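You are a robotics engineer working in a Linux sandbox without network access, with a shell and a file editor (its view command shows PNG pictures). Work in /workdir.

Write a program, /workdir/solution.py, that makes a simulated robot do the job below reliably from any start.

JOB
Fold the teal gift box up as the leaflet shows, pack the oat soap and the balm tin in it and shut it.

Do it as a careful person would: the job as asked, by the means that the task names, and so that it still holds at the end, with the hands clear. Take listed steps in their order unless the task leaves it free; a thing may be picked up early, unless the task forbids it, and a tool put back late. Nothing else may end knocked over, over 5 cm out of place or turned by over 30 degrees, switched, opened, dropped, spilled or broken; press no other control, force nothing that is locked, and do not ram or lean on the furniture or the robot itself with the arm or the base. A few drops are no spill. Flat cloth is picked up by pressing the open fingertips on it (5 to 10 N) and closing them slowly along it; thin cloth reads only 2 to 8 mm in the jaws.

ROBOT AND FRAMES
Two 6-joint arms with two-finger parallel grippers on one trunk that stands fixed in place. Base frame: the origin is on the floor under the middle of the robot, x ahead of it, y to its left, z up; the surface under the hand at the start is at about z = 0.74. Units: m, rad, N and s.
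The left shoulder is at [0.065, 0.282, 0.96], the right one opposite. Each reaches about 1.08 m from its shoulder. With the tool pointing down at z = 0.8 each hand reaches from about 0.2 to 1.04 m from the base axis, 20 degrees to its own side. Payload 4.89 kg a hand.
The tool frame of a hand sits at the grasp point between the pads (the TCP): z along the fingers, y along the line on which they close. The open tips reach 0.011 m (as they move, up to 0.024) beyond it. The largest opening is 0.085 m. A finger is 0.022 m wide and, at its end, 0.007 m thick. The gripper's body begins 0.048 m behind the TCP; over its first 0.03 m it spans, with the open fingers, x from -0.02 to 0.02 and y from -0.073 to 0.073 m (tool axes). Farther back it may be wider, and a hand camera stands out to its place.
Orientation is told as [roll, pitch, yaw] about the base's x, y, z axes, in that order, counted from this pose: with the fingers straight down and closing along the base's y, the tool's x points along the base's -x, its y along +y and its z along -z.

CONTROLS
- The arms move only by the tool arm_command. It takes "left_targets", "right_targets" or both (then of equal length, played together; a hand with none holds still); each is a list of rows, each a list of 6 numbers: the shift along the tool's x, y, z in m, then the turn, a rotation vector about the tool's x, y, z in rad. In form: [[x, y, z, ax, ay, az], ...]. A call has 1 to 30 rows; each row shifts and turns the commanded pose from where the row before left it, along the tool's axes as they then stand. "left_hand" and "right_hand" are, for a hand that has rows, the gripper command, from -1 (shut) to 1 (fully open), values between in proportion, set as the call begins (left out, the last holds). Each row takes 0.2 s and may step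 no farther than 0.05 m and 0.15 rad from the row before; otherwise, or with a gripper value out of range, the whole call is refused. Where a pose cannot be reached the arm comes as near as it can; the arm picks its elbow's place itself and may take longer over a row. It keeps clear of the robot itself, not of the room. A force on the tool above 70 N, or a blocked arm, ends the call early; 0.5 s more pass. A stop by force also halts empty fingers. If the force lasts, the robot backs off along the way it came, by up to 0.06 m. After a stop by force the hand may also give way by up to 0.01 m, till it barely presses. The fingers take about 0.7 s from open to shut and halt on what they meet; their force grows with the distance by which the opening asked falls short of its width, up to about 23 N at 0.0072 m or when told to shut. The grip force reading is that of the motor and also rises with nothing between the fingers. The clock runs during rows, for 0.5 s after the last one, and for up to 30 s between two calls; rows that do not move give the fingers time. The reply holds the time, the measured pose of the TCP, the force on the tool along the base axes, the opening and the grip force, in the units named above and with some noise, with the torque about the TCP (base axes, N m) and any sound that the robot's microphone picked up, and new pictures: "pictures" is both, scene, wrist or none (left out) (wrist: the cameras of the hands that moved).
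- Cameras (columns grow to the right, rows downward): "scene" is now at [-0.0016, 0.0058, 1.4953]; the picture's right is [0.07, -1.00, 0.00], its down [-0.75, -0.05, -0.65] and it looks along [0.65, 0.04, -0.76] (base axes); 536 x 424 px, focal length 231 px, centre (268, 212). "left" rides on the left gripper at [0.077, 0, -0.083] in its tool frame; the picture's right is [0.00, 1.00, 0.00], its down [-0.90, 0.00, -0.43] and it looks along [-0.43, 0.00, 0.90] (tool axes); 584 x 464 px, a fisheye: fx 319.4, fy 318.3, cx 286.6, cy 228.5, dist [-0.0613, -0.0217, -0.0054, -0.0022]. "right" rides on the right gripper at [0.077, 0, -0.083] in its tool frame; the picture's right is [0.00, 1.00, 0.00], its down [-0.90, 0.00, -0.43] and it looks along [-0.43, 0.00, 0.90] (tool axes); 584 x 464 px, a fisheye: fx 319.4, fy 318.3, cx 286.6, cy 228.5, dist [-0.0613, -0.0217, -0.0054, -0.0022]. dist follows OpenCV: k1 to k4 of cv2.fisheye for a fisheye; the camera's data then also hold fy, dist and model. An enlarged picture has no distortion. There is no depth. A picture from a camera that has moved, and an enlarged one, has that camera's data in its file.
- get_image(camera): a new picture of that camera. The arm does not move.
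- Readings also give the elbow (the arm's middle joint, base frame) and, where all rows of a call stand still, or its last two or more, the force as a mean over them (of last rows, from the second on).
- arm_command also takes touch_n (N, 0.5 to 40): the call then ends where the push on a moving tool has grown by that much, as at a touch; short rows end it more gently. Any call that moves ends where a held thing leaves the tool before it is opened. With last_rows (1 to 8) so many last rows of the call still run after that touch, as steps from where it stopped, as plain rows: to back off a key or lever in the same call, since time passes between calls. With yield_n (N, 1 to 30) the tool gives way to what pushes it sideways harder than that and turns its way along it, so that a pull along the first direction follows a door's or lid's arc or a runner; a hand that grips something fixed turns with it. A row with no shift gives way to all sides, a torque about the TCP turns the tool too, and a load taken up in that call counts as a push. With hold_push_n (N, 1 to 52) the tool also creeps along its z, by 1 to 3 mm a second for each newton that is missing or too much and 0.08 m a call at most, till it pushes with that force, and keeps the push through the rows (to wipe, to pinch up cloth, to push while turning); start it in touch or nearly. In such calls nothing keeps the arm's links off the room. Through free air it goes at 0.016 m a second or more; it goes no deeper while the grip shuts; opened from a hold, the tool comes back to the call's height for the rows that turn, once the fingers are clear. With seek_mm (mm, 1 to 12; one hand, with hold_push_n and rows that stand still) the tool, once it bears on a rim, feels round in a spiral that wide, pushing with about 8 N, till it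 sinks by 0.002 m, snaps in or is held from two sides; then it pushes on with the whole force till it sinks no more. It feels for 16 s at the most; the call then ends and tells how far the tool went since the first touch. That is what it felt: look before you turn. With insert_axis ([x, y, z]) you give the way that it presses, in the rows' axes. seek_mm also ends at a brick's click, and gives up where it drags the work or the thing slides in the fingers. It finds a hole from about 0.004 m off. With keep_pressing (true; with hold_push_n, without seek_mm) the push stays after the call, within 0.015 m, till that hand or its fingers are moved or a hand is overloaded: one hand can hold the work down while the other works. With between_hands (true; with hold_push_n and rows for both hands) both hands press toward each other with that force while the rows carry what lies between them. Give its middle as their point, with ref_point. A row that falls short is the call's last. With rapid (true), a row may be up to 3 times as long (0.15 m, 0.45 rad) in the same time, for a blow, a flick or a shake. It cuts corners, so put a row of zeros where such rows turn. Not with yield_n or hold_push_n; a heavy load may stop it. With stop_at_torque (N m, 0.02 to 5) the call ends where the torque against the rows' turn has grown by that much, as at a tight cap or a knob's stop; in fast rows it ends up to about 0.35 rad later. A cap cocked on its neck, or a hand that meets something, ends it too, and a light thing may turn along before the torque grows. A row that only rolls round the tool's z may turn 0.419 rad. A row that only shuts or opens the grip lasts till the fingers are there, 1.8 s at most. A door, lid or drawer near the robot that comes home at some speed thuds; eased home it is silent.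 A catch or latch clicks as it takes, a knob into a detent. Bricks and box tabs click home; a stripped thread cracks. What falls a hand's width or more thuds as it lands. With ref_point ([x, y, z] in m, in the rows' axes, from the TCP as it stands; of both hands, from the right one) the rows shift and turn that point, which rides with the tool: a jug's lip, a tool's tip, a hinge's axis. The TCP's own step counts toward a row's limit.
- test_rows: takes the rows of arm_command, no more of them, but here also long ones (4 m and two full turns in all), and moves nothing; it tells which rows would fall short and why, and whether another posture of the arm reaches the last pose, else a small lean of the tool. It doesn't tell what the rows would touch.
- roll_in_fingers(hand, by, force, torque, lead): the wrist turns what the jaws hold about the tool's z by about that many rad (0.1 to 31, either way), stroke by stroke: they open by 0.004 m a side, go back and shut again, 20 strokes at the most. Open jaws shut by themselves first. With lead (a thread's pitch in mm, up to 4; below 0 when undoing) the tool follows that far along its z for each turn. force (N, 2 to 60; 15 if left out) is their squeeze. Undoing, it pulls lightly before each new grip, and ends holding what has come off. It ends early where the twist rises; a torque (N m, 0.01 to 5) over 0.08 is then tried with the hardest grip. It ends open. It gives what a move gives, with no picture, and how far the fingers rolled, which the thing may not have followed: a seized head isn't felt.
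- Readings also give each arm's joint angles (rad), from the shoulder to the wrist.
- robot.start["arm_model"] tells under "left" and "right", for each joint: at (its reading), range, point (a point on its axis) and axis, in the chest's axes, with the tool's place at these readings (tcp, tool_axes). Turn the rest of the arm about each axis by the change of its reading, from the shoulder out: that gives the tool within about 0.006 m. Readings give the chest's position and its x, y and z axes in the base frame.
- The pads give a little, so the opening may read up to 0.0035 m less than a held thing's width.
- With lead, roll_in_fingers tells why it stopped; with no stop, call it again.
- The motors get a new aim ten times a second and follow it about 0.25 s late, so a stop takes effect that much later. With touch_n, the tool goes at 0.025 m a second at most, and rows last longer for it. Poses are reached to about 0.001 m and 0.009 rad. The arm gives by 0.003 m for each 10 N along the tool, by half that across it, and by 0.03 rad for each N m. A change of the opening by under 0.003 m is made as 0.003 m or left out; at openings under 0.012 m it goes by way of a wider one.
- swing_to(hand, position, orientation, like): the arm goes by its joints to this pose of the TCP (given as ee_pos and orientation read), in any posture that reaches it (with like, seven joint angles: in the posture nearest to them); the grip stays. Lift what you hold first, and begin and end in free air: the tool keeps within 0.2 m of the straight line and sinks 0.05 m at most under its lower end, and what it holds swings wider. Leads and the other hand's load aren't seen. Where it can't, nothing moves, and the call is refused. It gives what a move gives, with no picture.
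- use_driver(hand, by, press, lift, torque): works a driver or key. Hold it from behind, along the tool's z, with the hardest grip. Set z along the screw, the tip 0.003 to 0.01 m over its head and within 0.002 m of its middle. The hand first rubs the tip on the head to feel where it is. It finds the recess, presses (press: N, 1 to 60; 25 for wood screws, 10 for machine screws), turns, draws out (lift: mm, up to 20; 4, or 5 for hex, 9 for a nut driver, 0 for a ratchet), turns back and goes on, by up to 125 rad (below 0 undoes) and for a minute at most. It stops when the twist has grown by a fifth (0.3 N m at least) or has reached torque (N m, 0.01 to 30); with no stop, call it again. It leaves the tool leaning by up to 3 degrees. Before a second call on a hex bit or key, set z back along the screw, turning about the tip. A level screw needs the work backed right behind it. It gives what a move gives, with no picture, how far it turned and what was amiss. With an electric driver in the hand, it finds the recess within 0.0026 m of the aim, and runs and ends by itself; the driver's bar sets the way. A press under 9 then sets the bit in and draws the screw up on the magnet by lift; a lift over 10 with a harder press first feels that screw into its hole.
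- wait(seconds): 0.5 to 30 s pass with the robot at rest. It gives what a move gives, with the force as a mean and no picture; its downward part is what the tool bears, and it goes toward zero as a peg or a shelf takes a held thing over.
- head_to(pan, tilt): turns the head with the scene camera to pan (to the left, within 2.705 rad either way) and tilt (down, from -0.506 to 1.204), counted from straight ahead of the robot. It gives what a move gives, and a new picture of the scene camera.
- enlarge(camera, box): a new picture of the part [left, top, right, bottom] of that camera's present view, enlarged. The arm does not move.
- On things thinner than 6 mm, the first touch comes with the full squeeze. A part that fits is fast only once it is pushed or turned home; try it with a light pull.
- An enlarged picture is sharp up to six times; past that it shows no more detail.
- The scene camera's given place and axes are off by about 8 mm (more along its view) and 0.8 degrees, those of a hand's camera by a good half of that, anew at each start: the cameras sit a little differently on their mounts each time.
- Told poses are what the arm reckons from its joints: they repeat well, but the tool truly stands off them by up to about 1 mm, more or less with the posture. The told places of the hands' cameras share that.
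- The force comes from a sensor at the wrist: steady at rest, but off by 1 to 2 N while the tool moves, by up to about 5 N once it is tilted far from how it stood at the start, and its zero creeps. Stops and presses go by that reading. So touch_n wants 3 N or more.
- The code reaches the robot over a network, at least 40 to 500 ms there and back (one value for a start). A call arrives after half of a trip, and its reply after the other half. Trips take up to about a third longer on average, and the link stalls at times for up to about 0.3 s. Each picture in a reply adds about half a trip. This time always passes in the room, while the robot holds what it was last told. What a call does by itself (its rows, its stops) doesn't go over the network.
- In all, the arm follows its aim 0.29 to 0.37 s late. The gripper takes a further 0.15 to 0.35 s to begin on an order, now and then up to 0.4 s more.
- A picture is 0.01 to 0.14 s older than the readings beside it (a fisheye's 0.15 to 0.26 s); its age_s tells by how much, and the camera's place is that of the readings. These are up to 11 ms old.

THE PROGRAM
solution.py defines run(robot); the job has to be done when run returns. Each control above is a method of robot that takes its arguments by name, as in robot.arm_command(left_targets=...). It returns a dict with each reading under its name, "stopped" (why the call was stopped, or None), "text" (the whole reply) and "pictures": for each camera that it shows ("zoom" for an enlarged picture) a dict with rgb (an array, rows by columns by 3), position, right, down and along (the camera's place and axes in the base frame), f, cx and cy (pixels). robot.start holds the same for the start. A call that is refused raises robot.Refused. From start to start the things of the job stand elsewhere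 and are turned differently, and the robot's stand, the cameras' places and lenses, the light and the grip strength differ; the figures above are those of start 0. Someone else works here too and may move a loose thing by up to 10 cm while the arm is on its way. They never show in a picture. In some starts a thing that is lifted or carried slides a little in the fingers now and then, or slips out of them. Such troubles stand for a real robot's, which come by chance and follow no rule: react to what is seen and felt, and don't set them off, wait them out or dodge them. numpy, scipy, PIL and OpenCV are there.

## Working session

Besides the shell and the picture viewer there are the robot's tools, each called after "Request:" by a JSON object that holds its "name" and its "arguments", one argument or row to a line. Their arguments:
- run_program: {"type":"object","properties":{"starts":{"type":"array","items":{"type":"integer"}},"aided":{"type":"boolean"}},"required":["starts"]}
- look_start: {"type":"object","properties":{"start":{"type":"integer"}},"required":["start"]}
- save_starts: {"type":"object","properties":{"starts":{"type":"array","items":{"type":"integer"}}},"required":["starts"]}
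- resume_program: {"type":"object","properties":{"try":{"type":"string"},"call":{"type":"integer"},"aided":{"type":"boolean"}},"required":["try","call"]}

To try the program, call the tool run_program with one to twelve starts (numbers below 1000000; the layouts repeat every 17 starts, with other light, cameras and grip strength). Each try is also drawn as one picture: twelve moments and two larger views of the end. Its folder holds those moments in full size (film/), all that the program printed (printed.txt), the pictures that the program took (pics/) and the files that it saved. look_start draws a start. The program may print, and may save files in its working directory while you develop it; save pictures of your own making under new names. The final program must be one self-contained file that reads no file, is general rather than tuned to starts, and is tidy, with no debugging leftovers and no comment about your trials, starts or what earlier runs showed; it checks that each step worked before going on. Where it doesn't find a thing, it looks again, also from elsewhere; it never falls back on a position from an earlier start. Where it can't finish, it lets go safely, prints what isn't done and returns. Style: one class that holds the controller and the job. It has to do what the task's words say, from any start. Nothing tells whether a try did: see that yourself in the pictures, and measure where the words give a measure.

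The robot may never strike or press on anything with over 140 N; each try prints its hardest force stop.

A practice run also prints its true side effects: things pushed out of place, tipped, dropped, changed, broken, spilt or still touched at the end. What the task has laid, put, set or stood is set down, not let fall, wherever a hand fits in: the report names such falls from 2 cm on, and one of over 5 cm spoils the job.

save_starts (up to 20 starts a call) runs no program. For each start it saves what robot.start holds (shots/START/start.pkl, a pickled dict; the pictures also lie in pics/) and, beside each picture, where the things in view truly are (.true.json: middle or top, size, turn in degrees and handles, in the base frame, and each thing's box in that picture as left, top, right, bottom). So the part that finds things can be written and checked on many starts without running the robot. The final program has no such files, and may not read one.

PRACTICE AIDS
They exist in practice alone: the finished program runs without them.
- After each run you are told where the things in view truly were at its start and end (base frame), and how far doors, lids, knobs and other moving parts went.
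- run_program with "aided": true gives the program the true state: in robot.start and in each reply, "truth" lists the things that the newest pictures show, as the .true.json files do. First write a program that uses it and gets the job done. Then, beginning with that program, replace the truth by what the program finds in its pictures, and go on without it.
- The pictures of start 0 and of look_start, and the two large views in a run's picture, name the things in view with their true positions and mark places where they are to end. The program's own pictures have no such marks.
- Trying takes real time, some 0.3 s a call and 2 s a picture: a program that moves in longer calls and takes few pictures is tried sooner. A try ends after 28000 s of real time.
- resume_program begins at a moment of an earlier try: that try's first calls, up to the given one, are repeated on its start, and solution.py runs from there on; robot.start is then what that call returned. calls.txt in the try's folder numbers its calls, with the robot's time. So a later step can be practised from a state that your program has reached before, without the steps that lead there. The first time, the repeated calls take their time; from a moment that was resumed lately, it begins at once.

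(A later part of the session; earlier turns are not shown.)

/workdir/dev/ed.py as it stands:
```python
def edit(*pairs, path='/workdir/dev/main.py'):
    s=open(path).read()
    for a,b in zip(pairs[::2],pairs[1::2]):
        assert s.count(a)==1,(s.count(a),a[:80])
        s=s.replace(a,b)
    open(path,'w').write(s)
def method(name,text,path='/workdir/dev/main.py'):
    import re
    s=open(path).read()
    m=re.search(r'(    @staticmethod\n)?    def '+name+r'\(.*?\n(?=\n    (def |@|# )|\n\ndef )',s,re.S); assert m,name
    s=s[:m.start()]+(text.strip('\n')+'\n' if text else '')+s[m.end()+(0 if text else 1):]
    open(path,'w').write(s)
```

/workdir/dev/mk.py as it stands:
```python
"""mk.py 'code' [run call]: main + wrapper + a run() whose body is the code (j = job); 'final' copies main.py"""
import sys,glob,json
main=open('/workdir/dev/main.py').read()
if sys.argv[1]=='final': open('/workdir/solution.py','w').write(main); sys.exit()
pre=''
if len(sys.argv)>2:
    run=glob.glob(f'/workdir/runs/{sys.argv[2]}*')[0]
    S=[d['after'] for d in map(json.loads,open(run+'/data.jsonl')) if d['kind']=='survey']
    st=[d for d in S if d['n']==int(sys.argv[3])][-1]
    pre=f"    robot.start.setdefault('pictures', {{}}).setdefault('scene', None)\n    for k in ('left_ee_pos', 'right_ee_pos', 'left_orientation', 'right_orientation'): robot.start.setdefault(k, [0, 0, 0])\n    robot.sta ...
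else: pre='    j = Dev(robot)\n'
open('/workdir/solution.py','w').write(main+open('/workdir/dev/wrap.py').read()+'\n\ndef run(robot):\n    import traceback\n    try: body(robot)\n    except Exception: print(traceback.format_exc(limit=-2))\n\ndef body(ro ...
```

```bash
cd /workdir/dev; python3 - <<'E'
import ed
ed.edit("(teal > .02)","(teal > .04)")
E
python3 mk.py final; cmp main.py ../solution.py && python3 -m py_compile ../solution.py && echo ok; diff main_066.py main.py
```

```text
ok
31a32
> CARD_COLOUR = np.array([.45, 1, 1.01])  # red, green and blue, to a camera without a cast
237a239
>         self.camera_gains = {}
357a360,370
>     def balanced(self, camera, rgb):
>         """Undoes the camera's colour cast, which is told from its first good view of the teal card."""
>         if camera not in self.camera_gains:
>             teal = (rgb[..., 1:].min(2) - rgb[..., 0]) / (rgb.sum(2) + 30)
>             card = rgb[cv2.erode(np.uint8(teal > .12), np.ones((5, 5))) > 0]
>             if len(card) < 4000:
>                 return rgb
>             colour = np.median(card, axis=0)
>             self.camera_gains[camera] = np.float32(CARD_COLOUR * colour[1] / colour)
>         return rgb * self.camera_gains[camera]
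> 
362c375
<         red, green, blue = cv2.split(cv2.GaussianBlur(shot['rgb'].astype(np.float32), (0, 0), .7))
---
>         red, green, blue = cv2.split(self.balanced(camera, cv2.GaussianBlur(np.float32(shot['rgb']), (0, 0), .7)))
370c383
<         other = dark | (teal > .02) | (cv2.dilate(shot[TIN], np.ones((5, 5))) > .05)
---
>         other = dark | (teal > .04) | (cv2.dilate(shot[TIN], np.ones((5, 5))) > .05)
```

Request:
{"name": "run_program", "arguments": {
  "starts": [125,129,130,131,132,133,134,135,136,137,138,139],
  "aided": false
}}

```text
start 125: the program ran to its end; ended at 807 s after 367 calls; force stops 0; side effects: none; picture: runs/069_start125/film.png
truly, at the start (base frame, m): teal gift box middle [0.664, -0.005, 0.741], turned 67.0 degrees; oat soap middle [0.601, 0.225, 0.749], turned -53.0 degrees; teal gift box inside top [0.661, -0.003, 0.743], turned 67.0 degrees; balm tin middle [0.717, -0.369, 0.749], turned -147.0 degrees; teal gift box right lid wing middle [0.549, 0.158, 0.741], turned to 0.0 degrees (shut 90.0, open 0.0); teal gift box right back ear middle [0.631, 0.133, 0.741], turned to 0.0 degrees (shut 90.0, open 0.0); teal gift box right wall top middle [0.727, 0.142, 0.741], turned to 0.0 degrees (shut 90.0, open 0.0); teal gift box right outer wall middle [0.713, 0.11, 0.741], turned to -0.0 degrees (shut 90.0, open 0.0); teal gift box right inner wall middle [0.74, 0.174, 0.741], turned to 0.0 degrees (shut 90.0, open 0.0); teal gift box lid middle [0.508, 0.062, 0.741], turned to -0.0 degrees (shut 90.0, open 0.0); teal gift box back wall middle [0.585, 0.029, 0.741], turned to -0.0 degrees (shut 90.0, open 0.0); teal gift box tuck flap middle [0.434, 0.093, 0.741], turned to -0.0 degrees (shut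 90.0, open 0.0); teal gift box left inner wall middle [0.588, -0.183, 0.741], turned to 0.0 degrees (shut 90.0, open 0.0); teal gift box right front ear middle [0.786, 0.067, 0.741], turned to -0.0 degrees (shut 90.0, open 0.0); teal gift box left wall top middle [0.602, -0.152, 0.741], turned to 0.0 degrees (shut 90.0, open 0.0); teal gift box left front ear middle [0.697, -0.142, 0.741], turned to -0.0 degrees (shut 90.0, open 0.0)
truly, at the end (base frame, m): teal gift box middle [0.554, -0.001, 0.741], turned -91.0 degrees; oat soap middle [0.562, 0.04, 0.752], turned -6.0 degrees; balm tin middle [0.562, -0.028, 0.752], turned -148.0 degrees; teal gift box right wall top middle [0.553, -0.091, 0.804], turned to 92.0 degrees (shut 90.0, open 0.0); teal gift box left wall top middle [0.556, 0.089, 0.804], turned to 93.3 degrees (shut 90.0, open 0.0); teal gift box right outer wall middle [0.553, -0.095, 0.773], turned to 89.6 degrees (shut 90.0, open 0.0); teal gift box right front ear middle [0.522, -0.091, 0.772], turned to 89.5 degrees (shut 90.0, open 0.0); teal gift box left front ear middle [0.525, 0.09, 0.772], turned to 89.5 degrees (shut 90.0, open 0.0); teal gift box left outer wall middle [0.556, 0.092, 0.773], turned to 89.6 degrees (shut 90.0, open 0.0); teal gift box right lid wing middle [0.553, -0.083, 0.78], turned to 89.0 degrees (shut 90.0, open 0.0); teal gift box right inner wall middle [0.553, -0.087, 0.773], turned to 87.3 degrees (shut 90.0, open 0.0); teal gift box left lid wing middle [0.556, 0.081, 0.78], turned to 89.7 degrees (shut 90.0, open 0.0); teal gift box left inner wall middle [0.556, 0.085, 0.773], turned to 86.1 degrees (shut 90.0, open 0.0); teal gift box lid middle [0.554, -0.001, 0.803], turned to 90.6 degrees (shut 90.0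, open 0.0); teal gift box tuck flap middle [0.503, 0.0, 0.773], turned to 89.1 degrees (shut 90.0, open 0.0); teal gift box front wall middle [0.5, 0.0, 0.773], turned to 89.2 degrees (shut 90.0, open 0.0)
truly, parts that move: teal gift box right lid wing turns from 90 (shut) to 0 (open) degrees: 0 at the start, 0 to 150 on the way, 89 at the end; teal gift box right back ear turns from 90 (shut) to 0 (open) degrees: 0 at the start, -27.1 to 143.1 on the way, 89.5 at the end; teal gift box right wall top turns from 90 (shut) to 0 (open) degrees: 0 at the start, 0 to 99.5 on the way, 92 at the end; teal gift box right outer wall turns from 90 (shut) to 0 (open) degrees: -0 at the start, -0 to 90.4 on the way, 89.6 at the end; teal gift box right inner wall turns from 90 (shut) to 0 (open) degrees: 0 at the start, 0 to 103.9 on the way, 87.3 at the end; teal gift box lid turns from 90 (shut) to 0 (open) degrees: -0 at the start, -2.1 to 90.6 on the way, 90.6 at the end; teal gift box back wall turns from 90 (shut) to 0 (open) degrees: -0 at the start, -0 to 147.5 on the way, 91.2 at the end; teal gift box tuck flap turns from 90 (shut) to 0 (open) degrees: -0 at the start, -0.2 to 102.2 on the way, 89.1 at the end
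The box is folded, packed and shut.

start 129: the program ran to its end; ended at 793 s after 380 calls; force stops 0; side effects: none; picture: runs/069_start129/film.png
truly, at the start (base frame, m): teal gift box middle [0.676, -0.154, 0.741], turned -40.0 degrees; oat soap middle [0.782, 0.267, 0.749], turned 169.0 degrees; teal gift box inside top [0.678, -0.151, 0.743], turned -40.0 degrees; balm tin middle [0.587, -0.351, 0.749], turned 59.0 degrees; teal gift box right front ear middle [0.709, -0.291, 0.741], turned to -0.0 degrees (shut 90.0, open 0.0); teal gift box left lid wing middle [0.703, 0.044, 0.741], turned to 0.0 degrees (shut 90.0, open 0.0); teal gift box left back ear middle [0.642, -0.017, 0.741], turned to 0.0 degrees (shut 90.0, open 0.0); teal gift box left inner wall middle [0.526, -0.03, 0.741], turned to 0.0 degrees (shut 90.0, open 0.0); teal gift box left wall top middle [0.553, -0.052, 0.741], turned to 0.0 degrees (shut 90.0, open 0.0); teal gift box right wall top middle [0.799, -0.256, 0.741], turned to 0.0 degrees (shut 90.0, open 0.0); teal gift box right inner wall middle [0.825, -0.278, 0.741], turned to 0.0 degrees (shut 90.0, open 0.0); teal gift box right outer wall middle [0.772, -0.234, 0.741], turned to -0.0 degrees (shut 90.0, open 0.0); teal gift box front wall middle [0.621, -0.22, 0.741], turned to 0.0 degrees (shut 90.0, open 0.0); teal gift box left outer wall middle [0.579, -0.074, 0.741], turned to -0.0 degrees (shut 90.0, open 0.0); teal gift box lid middle [0.784, -0.024, 0.741], turned to -0.0 degrees (shut 90.0, open 0.0); teal gift box back wall middle [0.73, -0.088, 0.741], turned to -0.0 degrees (shut 90.0, open 0.0)
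truly, at the end (base frame, m): teal gift box middle [0.554, 0.001, 0.741], turned -90.0 degrees; oat soap middle [0.561, 0.04, 0.752], turned 174.0 degrees; teal gift box left wall top middle [0.554, 0.091, 0.804], turned to 93.9 degrees (shut 90.0, open 0.0); teal gift box right wall top middle [0.554, -0.089, 0.804], turned to 90.8 degrees (shut 90.0, open 0.0); teal gift box left outer wall middle [0.554, 0.094, 0.773], turned to 89.6 degrees (shut 90.0, open 0.0); teal gift box right outer wall middle [0.554, -0.093, 0.773], turned to 89.6 degrees (shut 90.0, open 0.0); teal gift box left lid wing middle [0.555, 0.083, 0.78], turned to 89.2 degrees (shut 90.0, open 0.0); teal gift box left inner wall middle [0.554, 0.087, 0.773], turned to 85.4 degrees (shut 90.0, open 0.0); teal gift box right lid wing middle [0.554, -0.081, 0.78], turned to 89.0 degrees (shut 90.0, open 0.0); teal gift box right inner wall middle [0.554, -0.085, 0.773], turned to 88.6 degrees (shut 90.0, open 0.0); teal gift box lid middle [0.554, 0.001, 0.803], turned to 90.4 degrees (shut 90.0, open 0.0); teal gift box tuck flap middle [0.502, 0.001, 0.774], turned to 89.2 degrees (shut 90.0, open 0.0); teal gift box front wall middle [0.499, 0.001, 0.773], turned to 89.2 degrees (shut 90.0, open 0.0); teal gift box back wall middle [0.607, 0.001, 0.773], turned to 91.2 degrees (shut 90.0, open 0.0)
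truly, parts that move: teal gift box right front ear turns from 90 (shut) to 0 (open) degrees: -0 at the start, -20.1 to 145.3 on the way, 89.5 at the end; teal gift box left lid wing turns from 90 (shut) to 0 (open) degrees: 0 at the start, 0 to 150.3 on the way, 89.2 at the end; teal gift box left back ear turns from 90 (shut) to 0 (open) degrees: 0 at the start, -23 to 144 on the way, 89.5 at the end; teal gift box left inner wall turns from 90 (shut) to 0 (open) degrees: 0 at the start, 0 to 100.8 on the way, 85.4 at the end; teal gift box left wall top turns from 90 (shut) to 0 (open) degrees: 0 at the start, -0.2 to 98.1 on the way, 93.9 at the end; teal gift box right wall top turns from 90 (shut) to 0 (open) degrees: 0 at the start, -0.1 to 99.4 on the way, 90.8 at the end; teal gift box right inner wall turns from 90 (shut) to 0 (open) degrees: 0 at the start, 0 to 103.5 on the way, 88.6 at the end; teal gift box right outer wall turns from 90 (shut) to 0 (open) degrees: -0 at the start, -0.1 to 90.4 on the way, 89.6 at the end
The box is folded, packed and shut.

start 130: the program ran to its end; ended at 983 s after 406 calls; force stops 0; side effects: none; picture: runs/069_start130/film.png
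truly, at the start (base frame, m): teal gift box middle [0.728, 0.119, 0.741], turned -74.0 degrees; oat soap middle [0.607, 0.388, 0.749], turned -78.0 degrees; teal gift box inside top [0.732, 0.12, 0.743], turned -74.0 degrees; balm tin middle [0.77, -0.168, 0.749], turned -34.0 degrees; teal gift box right front ear middle [0.679, -0.014, 0.741], turned to -0.0 degrees (shut 90.0, open 0.0); teal gift box left inner wall middle [0.675, 0.305, 0.741], turned to 0.0 degrees (shut 90.0, open 0.0); teal gift box left wall top middle [0.684, 0.272, 0.741], turned to 0.0 degrees (shut 90.0, open 0.0); teal gift box right inner wall middle [0.782, -0.068, 0.741], turned to 0.0 degrees (shut 90.0, open 0.0); teal gift box left front ear middle [0.616, 0.205, 0.741], turned to -0.0 degrees (shut 90.0, open 0.0); teal gift box right wall top middle [0.773, -0.035, 0.741], turned to 0.0 degrees (shut 90.0, open 0.0); teal gift box left outer wall middle [0.694, 0.239, 0.741], turned to -0.0 degrees (shut 90.0, open 0.0); teal gift box front wall middle [0.647, 0.095, 0.741], turned to 0.0 degrees (shut 90.0, open 0.0); teal gift box right outer wall middle [0.763, -0.001, 0.741], turned to -0.0 degrees (shut 90.0, open 0.0); teal gift box left back ear middle [0.778, 0.251, 0.741], turned to 0.0 degrees (shut 90.0, open 0.0); teal gift box right back ear middle [0.841, 0.033, 0.741], turned to 0.0 degrees (shut 90.0, open 0.0)
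truly, at the end (base frame, m): teal gift box middle [0.601, 0.0, 0.741], turned -89.0 degrees; oat soap middle [0.609, 0.042, 0.752], turned -4.0 degrees; teal gift box left wall top middle [0.6, 0.09, 0.804], turned to 91.6 degrees (shut 90.0, open 0.0); teal gift box right wall top middle [0.602, -0.091, 0.804], turned to 93.0 degrees (shut 90.0, open 0.0); teal gift box left outer wall middle [0.6, 0.093, 0.773], turned to 89.6 degrees (shut 90.0, open 0.0); teal gift box right outer wall middle [0.603, -0.094, 0.773], turned to 89.6 degrees (shut 90.0, open 0.0); teal gift box right front ear middle [0.572, -0.091, 0.772], turned to 89.5 degrees (shut 90.0, open 0.0); teal gift box right lid wing middle [0.603, -0.083, 0.78], turned to 89.3 degrees (shut 90.0, open 0.0); teal gift box left lid wing middle [0.601, 0.082, 0.78], turned to 89.9 degrees (shut 90.0, open 0.0); teal gift box left inner wall middle [0.6, 0.086, 0.773], turned to 87.8 degrees (shut 90.0, open 0.0); teal gift box right inner wall middle [0.602, -0.087, 0.773], turned to 86.3 degrees (shut 90.0, open 0.0); teal gift box lid middle [0.601, 0.0, 0.803], turned to 90.5 degrees (shut 90.0, open 0.0); teal gift box tuck flap middle [0.55, -0.001, 0.773], turned to 89.1 degrees (shut 90.0, open 0.0); teal gift box front wall middle [0.547, -0.001, 0.773], turned to 89.2 degrees (shut 90.0, open 0.0); teal gift box back wall middle [0.654, 0.0, 0.773], turned to 91.2 degrees (shut 90.0, open 0.0)
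truly, parts that move: teal gift box right front ear turns from 90 (shut) to 0 (open) degrees: -0 at the start, -22 to 148.4 on the way, 89.5 at the end; teal gift box left inner wall turns from 90 (shut) to 0 (open) degrees: 0 at the start, 0 to 101.5 on the way, 87.8 at the end; teal gift box left wall top turns from 90 (shut) to 0 (open) degrees: 0 at the start, -0.2 to 98 on the way, 91.6 at the end; teal gift box right inner wall turns from 90 (shut) to 0 (open) degrees: 0 at the start, 0 to 100.2 on the way, 86.3 at the end; teal gift box left front ear turns from 90 (shut) to 0 (open) degrees: -0 at the start, -22 to 146.3 on the way, 89.5 at the end; teal gift box right wall top turns from 90 (shut) to 0 (open) degrees: 0 at the start, -0.1 to 99.5 on the way, 93 at the end; teal gift box left outer wall turns from 90 (shut) to 0 (open) degrees: -0 at the start, -0.4 to 90.4 on the way, 89.6 at the end; teal gift box front wall turns from 90 (shut) to 0 (open) degrees: 0 at the start, 0 to 144.3 on the way, 89.2 at the end
The box is folded, packed and shut.

start 131: the program ran to its end; ended at 885 s after 419 calls; force stops 0; side effects: none; picture: runs/069_start131/film.png
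truly, at the start (base frame, m): teal gift box middle [0.684, -0.056, 0.741], turned -74.0 degrees; oat soap middle [0.82, 0.281, 0.749], turned -22.0 degrees; teal gift box inside top [0.688, -0.055, 0.743], turned -74.0 degrees; balm tin middle [0.919, -0.249, 0.749], turned -51.0 degrees; teal gift box left inner wall middle [0.63, 0.13, 0.741], turned to 0.0 degrees (shut 90.0, open 0.0); teal gift box left wall top middle [0.64, 0.097, 0.741], turned to 0.0 degrees (shut 90.0, open 0.0); teal gift box left outer wall middle [0.649, 0.064, 0.741], turned to -0.0 degrees (shut 90.0, open 0.0); teal gift box left back ear middle [0.733, 0.076, 0.741], turned to 0.0 degrees (shut 90.0, open 0.0); teal gift box left lid wing middle [0.818, 0.092, 0.741], turned to 0.0 degrees (shut 90.0, open 0.0); teal gift box left front ear middle [0.572, 0.029, 0.741], turned to -0.0 degrees (shut 90.0, open 0.0); teal gift box back wall middle [0.766, -0.032, 0.741], turned to -0.0 degrees (shut 90.0, open 0.0); teal gift box lid middle [0.847, -0.009, 0.741], turned to -0.0 degrees (shut 90.0, open 0.0); teal gift box front wall middle [0.602, -0.08, 0.741], turned to -0.0 degrees (shut 90.0, open 0.0); teal gift box tuck flap middle [0.924, 0.013, 0.741], turned to -0.0 degrees (shut 90.0, open 0.0); teal gift box right back ear middle [0.797, -0.142, 0.741], turned to 0.0 degrees (shut 90.0, open 0.0); teal gift box right lid wing middle [0.876, -0.11, 0.741], turned to 0.0 degrees (shut 90.0, open 0.0)
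truly, at the end (base frame, m): teal gift box middle [0.66, 0.001, 0.741], turned -88.0 degrees; oat soap middle [0.668, 0.043, 0.752], turned -3.0 degrees; teal gift box inside top [0.664, 0.001, 0.743], turned -88.0 degrees; balm tin middle [0.665, -0.025, 0.752], turned -51.0 degrees; teal gift box left wall top middle [0.658, 0.091, 0.804], turned to 91.6 degrees (shut 90.0, open 0.0); teal gift box right wall top middle [0.662, -0.089, 0.804], turned to 93.1 degrees (shut 90.0, open 0.0); teal gift box left outer wall middle [0.658, 0.095, 0.773], turned to 89.6 degrees (shut 90.0, open 0.0); teal gift box right outer wall middle [0.662, -0.092, 0.773], turned to 89.6 degrees (shut 90.0, open 0.0); teal gift box left lid wing middle [0.659, 0.083, 0.779], turned to 89.3 degrees (shut 90.0, open 0.0); teal gift box left inner wall middle [0.658, 0.087, 0.773], turned to 87.7 degrees (shut 90.0, open 0.0); teal gift box right inner wall middle [0.662, -0.085, 0.773], turned to 86.2 degrees (shut 90.0, open 0.0); teal gift box right lid wing middle [0.663, -0.081, 0.779], turned to 90.0 degrees (shut 90.0, open 0.0); teal gift box lid middle [0.66, 0.001, 0.803], turned to 90.9 degrees (shut 90.0, open 0.0); teal gift box front wall middle [0.606, 0.0, 0.773], turned to 89.2 degrees (shut 90.0, open 0.0); teal gift box tuck flap middle [0.609, 0.0, 0.773], turned to 88.7 degrees (shut 90.0, open 0.0); teal gift box back wall middle [0.713, 0.003, 0.773], turned to 91.2 degrees (shut 90.0, open 0.0)
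truly, parts that move: teal gift box left inner wall turns from 90 (shut) to 0 (open) degrees: 0 at the start, 0 to 99.5 on the way, 87.7 at the end; teal gift box left wall top turns from 90 (shut) to 0 (open) degrees: 0 at the start, -0.1 to 98.2 on the way, 91.6 at the end; teal gift box left outer wall turns from 90 (shut) to 0 (open) degrees: -0 at the start, -0.3 to 90.4 on the way, 89.6 at the end; teal gift box left back ear turns from 90 (shut) to 0 (open) degrees: 0 at the start, -23.8 to 144 on the way, 89.5 at the end; teal gift box left lid wing turns from 90 (shut) to 0 (open) degrees: 0 at the start, 0 to 150.1 on the way, 89.3 at the end; teal gift box left front ear turns from 90 (shut) to 0 (open) degrees: -0 at the start, -18.1 to 148.3 on the way, 89.5 at the end; teal gift box back wall turns from 90 (shut) to 0 (open) degrees: -0 at the start, -0 to 146.4 on the way, 91.2 at the end; teal gift box lid turns from 90 (shut) to 0 (open) degrees: -0 at the start, -1.7 to 90.9 on the way, 90.9 at the end
The box is folded, packed and shut.

start 132: the program ran to its end; ended at 804 s after 387 calls; force stops 0; side effects: none; picture: runs/069_start132/film.png
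truly, at the start (base frame, m): teal gift box middle [0.625, -0.059, 0.741], turned -86.0 degrees; oat soap middle [0.769, 0.23, 0.749], turned -104.0 degrees; teal gift box inside top [0.629, -0.059, 0.743], turned -86.0 degrees; balm tin middle [0.658, -0.347, 0.749], turned -82.0 degrees; teal gift box left inner wall middle [0.61, 0.134, 0.741], turned to 0.0 degrees (shut 90.0, open 0.0); teal gift box left wall top middle [0.613, 0.1, 0.741], turned to 0.0 degrees (shut 90.0, open 0.0); teal gift box right inner wall middle [0.64, -0.253, 0.741], turned to 0.0 degrees (shut 90.0, open 0.0); teal gift box left back ear middle [0.7, 0.06, 0.741], turned to 0.0 degrees (shut 90.0, open 0.0); teal gift box left outer wall middle [0.615, 0.065, 0.741], turned to -0.0 degrees (shut 90.0, open 0.0); teal gift box right wall top middle [0.637, -0.219, 0.741], turned to 0.0 degrees (shut 90.0, open 0.0); teal gift box left lid wing middle [0.786, 0.058, 0.741], turned to 0.0 degrees (shut 90.0, open 0.0); teal gift box right outer wall middle [0.634, -0.184, 0.741], turned to -0.0 degrees (shut 90.0, open 0.0); teal gift box right front ear middle [0.55, -0.179, 0.741], turned to -0.0 degrees (shut 90.0, open 0.0); teal gift box right back ear middle [0.717, -0.166, 0.741], turned to 0.0 degrees (shut 90.0, open 0.0); teal gift box left front ear middle [0.532, 0.048, 0.741], turned to -0.0 degrees (shut 90.0, open 0.0); teal gift box back wall middle [0.71, -0.053, 0.741], turned to -0.0 degrees (shut 90.0, open 0.0)
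truly, at the end (base frame, m): teal gift box middle [0.559, 0.004, 0.741], turned -87.0 degrees; oat soap middle [0.567, 0.045, 0.752], turned 177.0 degrees; teal gift box left wall top middle [0.555, 0.094, 0.804], turned to 93.6 degrees (shut 90.0, open 0.0); teal gift box right wall top middle [0.563, -0.086, 0.804], turned to 91.4 degrees (shut 90.0, open 0.0); teal gift box left outer wall middle [0.554, 0.097, 0.773], turned to 89.6 degrees (shut 90.0, open 0.0); teal gift box left inner wall middle [0.555, 0.09, 0.773], turned to 85.7 degrees (shut 90.0, open 0.0); teal gift box left lid wing middle [0.556, 0.086, 0.779], turned to 90.0 degrees (shut 90.0, open 0.0); teal gift box right outer wall middle [0.563, -0.089, 0.773], turned to 89.6 degrees (shut 90.0, open 0.0); teal gift box right inner wall middle [0.562, -0.082, 0.773], turned to 88.0 degrees (shut 90.0, open 0.0); teal gift box right lid wing middle [0.563, -0.078, 0.779], turned to 89.0 degrees (shut 90.0, open 0.0); teal gift box lid middle [0.559, 0.004, 0.802], turned to 91.1 degrees (shut 90.0, open 0.0); teal gift box front wall middle [0.504, 0.002, 0.773], turned to 89.2 degrees (shut 90.0, open 0.0); teal gift box tuck flap middle [0.507, 0.002, 0.772], turned to 88.5 degrees (shut 90.0, open 0.0); teal gift box back wall middle [0.612, 0.006, 0.773], turned to 91.2 degrees (shut 90.0, open 0.0)
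truly, parts that move: teal gift box left inner wall turns from 90 (shut) to 0 (open) degrees: 0 at the start, 0 to 101.7 on the way, 85.7 at the end; teal gift box left wall top turns from 90 (shut) to 0 (open) degrees: 0 at the start, -0.1 to 99.3 on the way, 93.6 at the end; teal gift box right inner wall turns from 90 (shut) to 0 (open) degrees: 0 at the start, 0 to 100.6 on the way, 88 at the end; teal gift box left back ear turns from 90 (shut) to 0 (open) degrees: 0 at the start, -27.8 to 144.4 on the way, 89.5 at the end; teal gift box left outer wall turns from 90 (shut) to 0 (open) degrees: -0 at the start, -0.4 to 90.4 on the way, 89.6 at the end; teal gift box right wall top turns from 90 (shut) to 0 (open) degrees: 0 at the start, -0.1 to 99.5 on the way, 91.4 at the end; teal gift box left lid wing turns from 90 (shut) to 0 (open) degrees: 0 at the start, 0 to 151.5 on the way, 90 at the end; teal gift box right outer wall turns from 90 (shut) to 0 (open) degrees: -0 at the start, -0 to 90.4 on the way, 89.6 at the end
The box is folded, packed and shut.

start 133: the program ran to its end; ended at 833 s after 386 calls; force stops 0; side effects: none; picture: runs/069_start133/film.png
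truly, at the start (base frame, m): teal gift box middle [0.719, 0.005, 0.741], turned 74.0 degrees; oat soap middle [0.678, 0.362, 0.749], turned 166.0 degrees; teal gift box inside top [0.715, 0.006, 0.743], turned 74.0 degrees; balm tin middle [0.61, -0.336, 0.749], turned 110.0 degrees; teal gift box left inner wall middle [0.666, -0.182, 0.741], turned to 0.0 degrees (shut 90.0, open 0.0); teal gift box left wall top middle [0.675, -0.149, 0.741], turned to 0.0 degrees (shut 90.0, open 0.0); teal gift box left back ear middle [0.607, -0.082, 0.741], turned to 0.0 degrees (shut 90.0, open 0.0); teal gift box left outer wall middle [0.685, -0.115, 0.741], turned to -0.0 degrees (shut 90.0, open 0.0); teal gift box left lid wing middle [0.527, -0.05, 0.741], turned to 0.0 degrees (shut 90.0, open 0.0); teal gift box right inner wall middle [0.772, 0.192, 0.741], turned to 0.0 degrees (shut 90.0, open 0.0); teal gift box right lid wing middle [0.584, 0.152, 0.741], turned to 0.0 degrees (shut 90.0, open 0.0); teal gift box right back ear middle [0.669, 0.137, 0.741], turned to 0.0 degrees (shut 90.0, open 0.0); teal gift box left front ear middle [0.769, -0.127, 0.741], turned to -0.0 degrees (shut 90.0, open 0.0); teal gift box right wall top middle [0.762, 0.159, 0.741], turned to 0.0 degrees (shut 90.0, open 0.0); teal gift box back wall middle [0.636, 0.028, 0.741], turned to -0.0 degrees (shut 90.0, open 0.0); teal gift box right outer wall middle [0.753, 0.125, 0.741], turned to -0.0 degrees (shut 90.0, open 0.0)
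truly, at the end (base frame, m): teal gift box middle [0.557, 0.001, 0.741], turned -90.0 degrees; oat soap middle [0.565, 0.04, 0.752], turned 174.0 degrees; teal gift box inside top [0.561, 0.001, 0.743], turned -90.0 degrees; teal gift box left wall top middle [0.557, 0.091, 0.804], turned to 93.3 degrees (shut 90.0, open 0.0); teal gift box right wall top middle [0.557, -0.089, 0.804], turned to 92.9 degrees (shut 90.0, open 0.0); teal gift box left outer wall middle [0.557, 0.095, 0.773], turned to 89.6 degrees (shut 90.0, open 0.0); teal gift box right outer wall middle [0.557, -0.092, 0.773], turned to 89.6 degrees (shut 90.0, open 0.0); teal gift box left lid wing middle [0.558, 0.083, 0.78], turned to 90.4 degrees (shut 90.0, open 0.0); teal gift box left inner wall middle [0.557, 0.087, 0.773], turned to 86.1 degrees (shut 90.0, open 0.0); teal gift box right lid wing middle [0.557, -0.081, 0.78], turned to 90.3 degrees (shut 90.0, open 0.0); teal gift box right inner wall middle [0.557, -0.085, 0.773], turned to 86.5 degrees (shut 90.0, open 0.0); teal gift box right back ear middle [0.586, -0.089, 0.771], turned to 89.5 degrees (shut 90.0, open 0.0); teal gift box lid middle [0.557, 0.001, 0.803], turned to 90.5 degrees (shut 90.0, open 0.0); teal gift box tuck flap middle [0.505, 0.001, 0.773], turned to 89.1 degrees (shut 90.0, open 0.0); teal gift box front wall middle [0.502, 0.001, 0.773], turned to 89.2 degrees (shut 90.0, open 0.0); teal gift box back wall middle [0.61, 0.001, 0.773], turned to 91.2 degrees (shut 90.0, open 0.0)
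truly, parts that move: teal gift box left inner wall turns from 90 (shut) to 0 (open) degrees: 0 at the start, 0 to 100 on the way, 86.1 at the end; teal gift box left wall top turns from 90 (shut) to 0 (open) degrees: 0 at the start, -0.1 to 98.8 on the way, 93.3 at the end; teal gift box left back ear turns from 90 (shut) to 0 (open) degrees: 0 at the start, -27 to 142.9 on the way, 89.5 at the end; teal gift box left outer wall turns from 90 (shut) to 0 (open) degrees: -0 at the start, -0.4 to 90.4 on the way, 89.6 at the end; teal gift box left lid wing turns from 90 (shut) to 0 (open) degrees: 0 at the start, 0 to 152.2 on the way, 90.4 at the end; teal gift box right inner wall turns from 90 (shut) to 0 (open) degrees: 0 at the start, 0 to 109.4 on the way, 86.5 at the end; teal gift box right lid wing turns from 90 (shut) to 0 (open) degrees: 0 at the start, 0 to 151.7 on the way, 90.3 at the end; teal gift box right back ear turns from 90 (shut) to 0 (open) degrees: 0 at the start, -27 to 143.4 on the way, 89.5 at the end
The box is folded, packed and shut.

start 134: the program ran to its end; ended at 890 s after 409 calls; force stops 0; side effects: none; picture: runs/069_start134/film.png
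truly, at the start (base frame, m): teal gift box middle [0.686, 0.082, 0.741], turned -103.0 degrees; oat soap middle [0.843, 0.288, 0.749], turned -70.0 degrees; teal gift box inside top [0.69, 0.081, 0.743], turned -103.0 degrees; balm tin middle [0.653, -0.281, 0.749], turned 107.0 degrees; teal gift box right inner wall middle [0.643, -0.107, 0.741], turned to 0.0 degrees (shut 90.0, open 0.0); teal gift box left front ear middle [0.629, 0.211, 0.741], turned to -0.0 degrees (shut 90.0, open 0.0); teal gift box right wall top middle [0.651, -0.074, 0.741], turned to 0.0 degrees (shut 90.0, open 0.0); teal gift box right front ear middle [0.579, -0.01, 0.741], turned to -0.0 degrees (shut 90.0, open 0.0); teal gift box front wall middle [0.603, 0.101, 0.741], turned to 0.0 degrees (shut 90.0, open 0.0); teal gift box right outer wall middle [0.658, -0.04, 0.741], turned to -0.0 degrees (shut 90.0, open 0.0); teal gift box left outer wall middle [0.714, 0.204, 0.741], turned to -0.0 degrees (shut 90.0, open 0.0); teal gift box left wall top middle [0.721, 0.238, 0.741], turned to 0.0 degrees (shut 90.0, open 0.0); teal gift box left inner wall middle [0.729, 0.271, 0.741], turned to 0.0 degrees (shut 90.0, open 0.0); teal gift box right back ear middle [0.743, -0.048, 0.741], turned to 0.0 degrees (shut 90.0, open 0.0); teal gift box left back ear middle [0.793, 0.174, 0.741], turned to 0.0 degrees (shut 90.0, open 0.0); teal gift box back wall middle [0.77, 0.063, 0.741], turned to -0.0 degrees (shut 90.0, open 0.0)
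truly, at the end (base frame, m): teal gift box middle [0.613, 0.0, 0.741], turned -89.0 degrees; oat soap middle [0.623, 0.042, 0.752], turned -4.0 degrees; teal gift box inside top [0.617, 0.0, 0.743], turned -89.0 degrees; teal gift box right wall top middle [0.615, -0.09, 0.804], turned to 92.9 degrees (shut 90.0, open 0.0); teal gift box left wall top middle [0.612, 0.09, 0.804], turned to 92.0 degrees (shut 90.0, open 0.0); teal gift box right outer wall middle [0.615, -0.093, 0.773], turned to 89.6 degrees (shut 90.0, open 0.0); teal gift box left outer wall middle [0.612, 0.094, 0.773], turned to 89.6 degrees (shut 90.0, open 0.0); teal gift box right inner wall middle [0.615, -0.086, 0.773], turned to 86.5 degrees (shut 90.0, open 0.0); teal gift box right lid wing middle [0.616, -0.082, 0.779], turned to 90.5 degrees (shut 90.0, open 0.0); teal gift box left inner wall middle [0.612, 0.087, 0.773], turned to 87.3 degrees (shut 90.0, open 0.0); teal gift box left lid wing middle [0.613, 0.082, 0.779], turned to 91.3 degrees (shut 90.0, open 0.0); teal gift box right back ear middle [0.645, -0.089, 0.771], turned to 89.5 degrees (shut 90.0, open 0.0); teal gift box lid middle [0.614, 0.0, 0.802], turned to 91.3 degrees (shut 90.0, open 0.0); teal gift box front wall middle [0.559, -0.001, 0.773], turned to 89.2 degrees (shut 90.0, open 0.0); teal gift box tuck flap middle [0.562, -0.001, 0.772], turned to 88.3 degrees (shut 90.0, open 0.0); teal gift box back wall middle [0.667, 0.001, 0.773], turned to 91.2 degrees (shut 90.0, open 0.0)
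truly, parts that move: teal gift box right inner wall turns from 90 (shut) to 0 (open) degrees: 0 at the start, 0 to 99.1 on the way, 86.5 at the end; teal gift box left front ear turns from 90 (shut) to 0 (open) degrees: -0 at the start, -20.9 to 146.8 on the way, 89.5 at the end; teal gift box right wall top turns from 90 (shut) to 0 (open) degrees: 0 at the start, 0 to 99.5 on the way, 92.9 at the end; teal gift box right front ear turns from 90 (shut) to 0 (open) degrees: -0 at the start, -20.9 to 149.6 on the way, 89.5 at the end; teal gift box front wall turns from 90 (shut) to 0 (open) degrees: 0 at the start, 0 to 143.9 on the way, 89.2 at the end; teal gift box right outer wall turns from 90 (shut) to 0 (open) degrees: -0 at the start, -0.4 to 90.4 on the way, 89.6 at the end; teal gift box left outer wall turns from 90 (shut) to 0 (open) degrees: -0 at the start, -0.2 to 90.4 on the way, 89.6 at the end; teal gift box left wall top turns from 90 (shut) to 0 (open) degrees: 0 at the start, -0.1 to 99.2 on the way, 92 at the end
Trying again: the oat soap has slid down in the fingers
The box is folded, packed and shut.

start 135: the program ran to its end; ended at 887 s after 388 calls; force stops 0; side effects: none; picture: runs/069_start135/film.png
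truly, at the start (base frame, m): teal gift box middle [0.628, -0.134, 0.741], turned -57.0 degrees; oat soap middle [0.576, 0.099, 0.749], turned -44.0 degrees; teal gift box inside top [0.632, -0.132, 0.743], turned -57.0 degrees; balm tin middle [0.637, -0.394, 0.749], turned 87.0 degrees; teal gift box right front ear middle [0.62, -0.275, 0.741], turned to -0.0 degrees (shut 90.0, open 0.0); teal gift box left back ear middle [0.637, 0.007, 0.741], turned to 0.0 degrees (shut 90.0, open 0.0); teal gift box left inner wall middle [0.523, 0.029, 0.741], turned to 0.0 degrees (shut 90.0, open 0.0); teal gift box left wall top middle [0.541, 0.0, 0.741], turned to 0.0 degrees (shut 90.0, open 0.0); teal gift box left lid wing middle [0.713, 0.047, 0.741], turned to 0.0 degrees (shut 90.0, open 0.0); teal gift box right outer wall middle [0.696, -0.239, 0.741], turned to -0.0 degrees (shut 90.0, open 0.0); teal gift box front wall middle [0.557, -0.18, 0.741], turned to 0.0 degrees (shut 90.0, open 0.0); teal gift box right wall top middle [0.715, -0.268, 0.741], turned to 0.0 degrees (shut 90.0, open 0.0); teal gift box left outer wall middle [0.56, -0.029, 0.741], turned to -0.0 degrees (shut 90.0, open 0.0); teal gift box right inner wall middle [0.734, -0.297, 0.741], turned to 0.0 degrees (shut 90.0, open 0.0); teal gift box left front ear middle [0.496, -0.084, 0.741], turned to -0.0 degrees (shut 90.0, open 0.0); teal gift box back wall middle [0.7, -0.087, 0.741], turned to -0.0 degrees (shut 90.0, open 0.0)
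truly, at the end (base frame, m): teal gift box middle [0.503, 0.002, 0.741], turned -89.0 degrees; oat soap middle [0.514, 0.045, 0.752], turned -4.0 degrees; teal gift box left wall top middle [0.501, 0.092, 0.804], turned to 91.7 degrees (shut 90.0, open 0.0); teal gift box right wall top middle [0.505, -0.088, 0.804], turned to 93.0 degrees (shut 90.0, open 0.0); teal gift box left outer wall middle [0.501, 0.096, 0.773], turned to 89.6 degrees (shut 90.0, open 0.0); teal gift box right front ear middle [0.475, -0.089, 0.772], turned to 89.5 degrees (shut 90.0, open 0.0); teal gift box right outer wall middle [0.505, -0.091, 0.773], turned to 89.6 degrees (shut 90.0, open 0.0); teal gift box left inner wall middle [0.501, 0.089, 0.773], turned to 87.7 degrees (shut 90.0, open 0.0); teal gift box left lid wing middle [0.502, 0.084, 0.78], turned to 90.0 degrees (shut 90.0, open 0.0); teal gift box right inner wall middle [0.505, -0.084, 0.773], turned to 86.4 degrees (shut 90.0, open 0.0); teal gift box right lid wing middle [0.506, -0.08, 0.78], turned to 90.5 degrees (shut 90.0, open 0.0); teal gift box right back ear middle [0.535, -0.087, 0.771], turned to 89.5 degrees (shut 90.0, open 0.0); teal gift box lid middle [0.504, 0.002, 0.803], turned to 90.8 degrees (shut 90.0, open 0.0); teal gift box tuck flap middle [0.452, 0.001, 0.773], turned to 88.8 degrees (shut 90.0, open 0.0); teal gift box front wall middle [0.449, 0.001, 0.773], turned to 89.2 degrees (shut 90.0, open 0.0); teal gift box back wall middle [0.557, 0.003, 0.773], turned to 91.1 degrees (shut 90.0, open 0.0)
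truly, parts that move: teal gift box right front ear turns from 90 (shut) to 0 (open) degrees: -0 at the start, -22.8 to 148 on the way, 89.5 at the end; teal gift box left back ear turns from 90 (shut) to 0 (open) degrees: 0 at the start, -26.1 to 142.8 on the way, 89.5 at the end; teal gift box left inner wall turns from 90 (shut) to 0 (open) degrees: 0 at the start, 0 to 100.1 on the way, 87.7 at the end; teal gift box left wall top turns from 90 (shut) to 0 (open) degrees: 0 at the start, -0.1 to 98.8 on the way, 91.7 at the end; teal gift box left lid wing turns from 90 (shut) to 0 (open) degrees: 0 at the start, 0 to 151.5 on the way, 90 at the end; teal gift box right outer wall turns from 90 (shut) to 0 (open) degrees: -0 at the start, -0 to 90.4 on the way, 89.6 at the end; teal gift box front wall turns from 90 (shut) to 0 (open) degrees: 0 at the start, 0 to 144.6 on the way, 89.2 at the end; teal gift box right wall top turns from 90 (shut) to 0 (open) degrees: 0 at the start, -0.1 to 99.5 on the way, 93 at the end
The box is folded, packed and shut.

start 136: the program ran to its end; ended at 827 s after 390 calls; force stops 0; side effects: none; picture: runs/069_start136/film.png
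truly, at the start (base frame, m): teal gift box middle [0.635, 0.048, 0.741], turned -76.0 degrees; oat soap middle [0.715, 0.309, 0.749], turned 82.0 degrees; teal gift box inside top [0.639, 0.049, 0.743], turned -76.0 degrees; balm tin middle [0.594, -0.226, 0.749], turned 32.0 degrees; teal gift box left inner wall middle [0.589, 0.236, 0.741], turned to 0.0 degrees (shut 90.0, open 0.0); teal gift box right inner wall middle [0.682, -0.141, 0.741], turned to 0.0 degrees (shut 90.0, open 0.0); teal gift box left back ear middle [0.69, 0.178, 0.741], turned to 0.0 degrees (shut 90.0, open 0.0); teal gift box left lid wing middle [0.775, 0.19, 0.741], turned to 0.0 degrees (shut 90.0, open 0.0); teal gift box left wall top middle [0.597, 0.203, 0.741], turned to 0.0 degrees (shut 90.0, open 0.0); teal gift box right wall top middle [0.673, -0.108, 0.741], turned to 0.0 degrees (shut 90.0, open 0.0); teal gift box left outer wall middle [0.606, 0.169, 0.741], turned to -0.0 degrees (shut 90.0, open 0.0); teal gift box right outer wall middle [0.665, -0.074, 0.741], turned to -0.0 degrees (shut 90.0, open 0.0); teal gift box right front ear middle [0.581, -0.083, 0.741], turned to -0.0 degrees (shut 90.0, open 0.0); teal gift box right back ear middle [0.744, -0.043, 0.741], turned to 0.0 degrees (shut 90.0, open 0.0); teal gift box left front ear middle [0.527, 0.138, 0.741], turned to -0.0 degrees (shut 90.0, open 0.0); teal gift box lid middle [0.8, 0.088, 0.741], turned to -0.0 degrees (shut 90.0, open 0.0)
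truly, at the end (base frame, m): teal gift box middle [0.551, 0.001, 0.741], turned -93.0 degrees; oat soap middle [0.562, 0.041, 0.752], turned -8.0 degrees; teal gift box right wall top middle [0.547, -0.089, 0.804], turned to 93.7 degrees (shut 90.0, open 0.0); teal gift box left wall top middle [0.556, 0.091, 0.804], turned to 92.8 degrees (shut 90.0, open 0.0); teal gift box right outer wall middle [0.546, -0.093, 0.773], turned to 89.6 degrees (shut 90.0, open 0.0); teal gift box left outer wall middle [0.556, 0.094, 0.773], turned to 89.6 degrees (shut 90.0, open 0.0); teal gift box right lid wing middle [0.548, -0.081, 0.779], turned to 89.9 degrees (shut 90.0, open 0.0); teal gift box right inner wall middle [0.547, -0.085, 0.773], turned to 85.7 degrees (shut 90.0, open 0.0); teal gift box left inner wall middle [0.555, 0.087, 0.773], turned to 86.6 degrees (shut 90.0, open 0.0); teal gift box left lid wing middle [0.556, 0.083, 0.779], turned to 90.0 degrees (shut 90.0, open 0.0); teal gift box lid middle [0.551, 0.001, 0.803], turned to 91.0 degrees (shut 90.0, open 0.0); teal gift box front wall middle [0.497, 0.004, 0.773], turned to 89.2 degrees (shut 90.0, open 0.0); teal gift box tuck flap middle [0.5, 0.003, 0.773], turned to 88.6 degrees (shut 90.0, open 0.0); teal gift box back wall middle [0.604, -0.002, 0.773], turned to 91.1 degrees (shut 90.0, open 0.0)
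truly, parts that move: teal gift box left inner wall turns from 90 (shut) to 0 (open) degrees: 0 at the start, 0 to 100.1 on the way, 86.6 at the end; teal gift box right inner wall turns from 90 (shut) to 0 (open) degrees: 0 at the start, 0 to 109 on the way, 85.7 at the end; teal gift box left back ear turns from 90 (shut) to 0 (open) degrees: 0 at the start, -27.8 to 144.8 on the way, 89.5 at the end; teal gift box left lid wing turns from 90 (shut) to 0 (open) degrees: 0 at the start, 0 to 152 on the way, 90 at the end; teal gift box left wall top turns from 90 (shut) to 0 (open) degrees: 0 at the start, -0.2 to 99.3 on the way, 92.8 at the end; teal gift box right wall top turns from 90 (shut) to 0 (open) degrees: 0 at the start, -0.1 to 99.5 on the way, 93.7 at the end; teal gift box left outer wall turns from 90 (shut) to 0 (open) degrees: -0 at the start, -0.4 to 90.4 on the way, 89.6 at the end; teal gift box right outer wall turns from 90 (shut) to 0 (open) degrees: -0 at the start, -0 to 90.4 on the way, 89.6 at the end
The box is folded, packed and shut.

start 137: the program ran to its end; ended at 847 s after 402 calls; force stops 0; side effects: none; picture: runs/069_start137/film.png
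truly, at the start (base frame, m): teal gift box middle [0.781, -0.038, 0.741], turned 97.0 degrees; oat soap middle [0.73, 0.273, 0.749], turned -83.0 degrees; teal gift box inside top [0.777, -0.039, 0.743], turned 97.0 degrees; balm tin middle [0.654, -0.319, 0.749], turned 116.0 degrees; teal gift box left inner wall middle [0.803, -0.231, 0.741], turned to 0.0 degrees (shut 90.0, open 0.0); teal gift box left lid wing middle [0.624, -0.162, 0.741], turned to 0.0 degrees (shut 90.0, open 0.0); teal gift box left back ear middle [0.71, -0.161, 0.741], turned to 0.0 degrees (shut 90.0, open 0.0); teal gift box left wall top middle [0.799, -0.197, 0.741], turned to 0.0 degrees (shut 90.0, open 0.0); teal gift box right lid wing middle [0.6, 0.047, 0.741], turned to 0.0 degrees (shut 90.0, open 0.0); teal gift box left outer wall middle [0.795, -0.163, 0.741], turned to -0.0 degrees (shut 90.0, open 0.0); teal gift box right back ear middle [0.684, 0.065, 0.741], turned to 0.0 degrees (shut 90.0, open 0.0); teal gift box right inner wall middle [0.759, 0.154, 0.741], turned to 0.0 degrees (shut 90.0, open 0.0); teal gift box right wall top middle [0.763, 0.12, 0.741], turned to 0.0 degrees (shut 90.0, open 0.0); teal gift box tuck flap middle [0.533, -0.067, 0.741], turned to -0.0 degrees (shut 90.0, open 0.0); teal gift box lid middle [0.613, -0.058, 0.741], turned to -0.0 degrees (shut 90.0, open 0.0); teal gift box right outer wall middle [0.767, 0.086, 0.741], turned to -0.0 degrees (shut 90.0, open 0.0)
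truly, at the end (base frame, m): teal gift box middle [0.659, 0.0, 0.741], turned -89.0 degrees; oat soap middle [0.665, 0.041, 0.752], turned -3.0 degrees; teal gift box left wall top middle [0.656, 0.09, 0.804], turned to 92.0 degrees (shut 90.0, open 0.0); teal gift box right wall top middle [0.661, -0.09, 0.805], turned to 90.2 degrees (shut 90.0, open 0.0); teal gift box left outer wall middle [0.656, 0.094, 0.773], turned to 89.6 degrees (shut 90.0, open 0.0); teal gift box right front ear middle [0.63, -0.091, 0.772], turned to 89.5 degrees (shut 90.0, open 0.0); teal gift box right outer wall middle [0.661, -0.093, 0.773], turned to 89.6 degrees (shut 90.0, open 0.0); teal gift box left inner wall middle [0.656, 0.087, 0.773], turned to 87.3 degrees (shut 90.0, open 0.0); teal gift box left lid wing middle [0.658, 0.082, 0.779], turned to 89.7 degrees (shut 90.0, open 0.0); teal gift box right inner wall middle [0.661, -0.086, 0.774], turned to 89.2 degrees (shut 90.0, open 0.0); teal gift box right lid wing middle [0.662, -0.082, 0.779], turned to 89.1 degrees (shut 90.0, open 0.0); teal gift box lid middle [0.659, 0.0, 0.802], turned to 91.3 degrees (shut 90.0, open 0.0); teal gift box front wall middle [0.604, -0.001, 0.773], turned to 89.2 degrees (shut 90.0, open 0.0); teal gift box tuck flap middle [0.607, -0.001, 0.772], turned to 88.2 degrees (shut 90.0, open 0.0); teal gift box back wall middle [0.712, 0.002, 0.773], turned to 91.2 degrees (shut 90.0, open 0.0)
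truly, parts that move: teal gift box left inner wall turns from 90 (shut) to 0 (open) degrees: 0 at the start, 0 to 100.2 on the way, 87.3 at the end; teal gift box left lid wing turns from 90 (shut) to 0 (open) degrees: 0 at the start, 0 to 151.7 on the way, 89.7 at the end; teal gift box left back ear turns from 90 (shut) to 0 (open) degrees: 0 at the start, -20.8 to 144.3 on the way, 89.5 at the end; teal gift box left wall top turns from 90 (shut) to 0 (open) degrees: 0 at the start, -0.2 to 98.1 on the way, 92 at the end; teal gift box right lid wing turns from 90 (shut) to 0 (open) degrees: 0 at the start, 0 to 150.1 on the way, 89.1 at the end; teal gift box left outer wall turns from 90 (shut) to 0 (open) degrees: -0 at the start, -0 to 90.4 on the way, 89.6 at the end; teal gift box right back ear turns from 90 (shut) to 0 (open) degrees: 0 at the start, -20.8 to 139.7 on the way, 89.5 at the end; teal gift box right inner wall turns from 90 (shut) to 0 (open) degrees: 0 at the start, 0 to 107.6 on the way, 89.2 at the end
The box is folded, packed and shut.

start 138: the program ran to its end; ended at 783 s after 376 calls; force stops 0; side effects: none; picture: runs/069_start138/film.png
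truly, at the start (base frame, m): teal gift box middle [0.751, -0.061, 0.741], turned -58.0 degrees; oat soap middle [0.823, 0.315, 0.749], turned 169.0 degrees; teal gift box inside top [0.754, -0.059, 0.743], turned -58.0 degrees; balm tin middle [0.784, -0.42, 0.749], turned -17.0 degrees; teal gift box left inner wall middle [0.647, 0.103, 0.741], turned to 0.0 degrees (shut 90.0, open 0.0); teal gift box left wall top middle [0.665, 0.074, 0.741], turned to 0.0 degrees (shut 90.0, open 0.0); teal gift box left outer wall middle [0.684, 0.044, 0.741], turned to -0.0 degrees (shut 90.0, open 0.0); teal gift box left back ear middle [0.761, 0.08, 0.741], turned to 0.0 degrees (shut 90.0, open 0.0); teal gift box right front ear middle [0.741, -0.202, 0.741], turned to -0.0 degrees (shut 90.0, open 0.0); teal gift box front wall middle [0.679, -0.107, 0.741], turned to 0.0 degrees (shut 90.0, open 0.0); teal gift box left front ear middle [0.619, -0.01, 0.741], turned to -0.0 degrees (shut 90.0, open 0.0); teal gift box left lid wing middle [0.837, 0.119, 0.741], turned to 0.0 degrees (shut 90.0, open 0.0); teal gift box right outer wall middle [0.818, -0.167, 0.741], turned to -0.0 degrees (shut 90.0, open 0.0); teal gift box back wall middle [0.823, -0.015, 0.741], turned to -0.0 degrees (shut 90.0, open 0.0); teal gift box right wall top middle [0.837, -0.196, 0.741], turned to 0.0 degrees (shut 90.0, open 0.0)
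truly, at the end (base frame, m): teal gift box middle [0.652, 0.004, 0.741], turned -92.0 degrees; oat soap middle [0.66, 0.046, 0.752], turned 173.0 degrees; teal gift box left wall top middle [0.655, 0.094, 0.804], turned to 93.3 degrees (shut 90.0, open 0.0); teal gift box right wall top middle [0.649, -0.086, 0.804], turned to 92.8 degrees (shut 90.0, open 0.0); teal gift box left outer wall middle [0.655, 0.097, 0.773], turned to 89.6 degrees (shut 90.0, open 0.0); teal gift box right outer wall middle [0.648, -0.09, 0.773], turned to 89.6 degrees (shut 90.0, open 0.0); teal gift box left inner wall middle [0.655, 0.09, 0.773], turned to 86.1 degrees (shut 90.0, open 0.0); teal gift box left lid wing middle [0.656, 0.086, 0.779], turned to 89.2 degrees (shut 90.0, open 0.0); teal gift box right inner wall middle [0.649, -0.082, 0.773], turned to 86.5 degrees (shut 90.0, open 0.0); teal gift box right lid wing middle [0.65, -0.078, 0.779], turned to 89.4 degrees (shut 90.0, open 0.0); teal gift box lid middle [0.652, 0.004, 0.802], turned to 91.4 degrees (shut 90.0, open 0.0); teal gift box front wall middle [0.597, 0.006, 0.773], turned to 89.2 degrees (shut 90.0, open 0.0); teal gift box tuck flap middle [0.6, 0.006, 0.772], turned to 88.2 degrees (shut 90.0, open 0.0); teal gift box back wall middle [0.705, 0.002, 0.773], turned to 91.1 degrees (shut 90.0, open 0.0)
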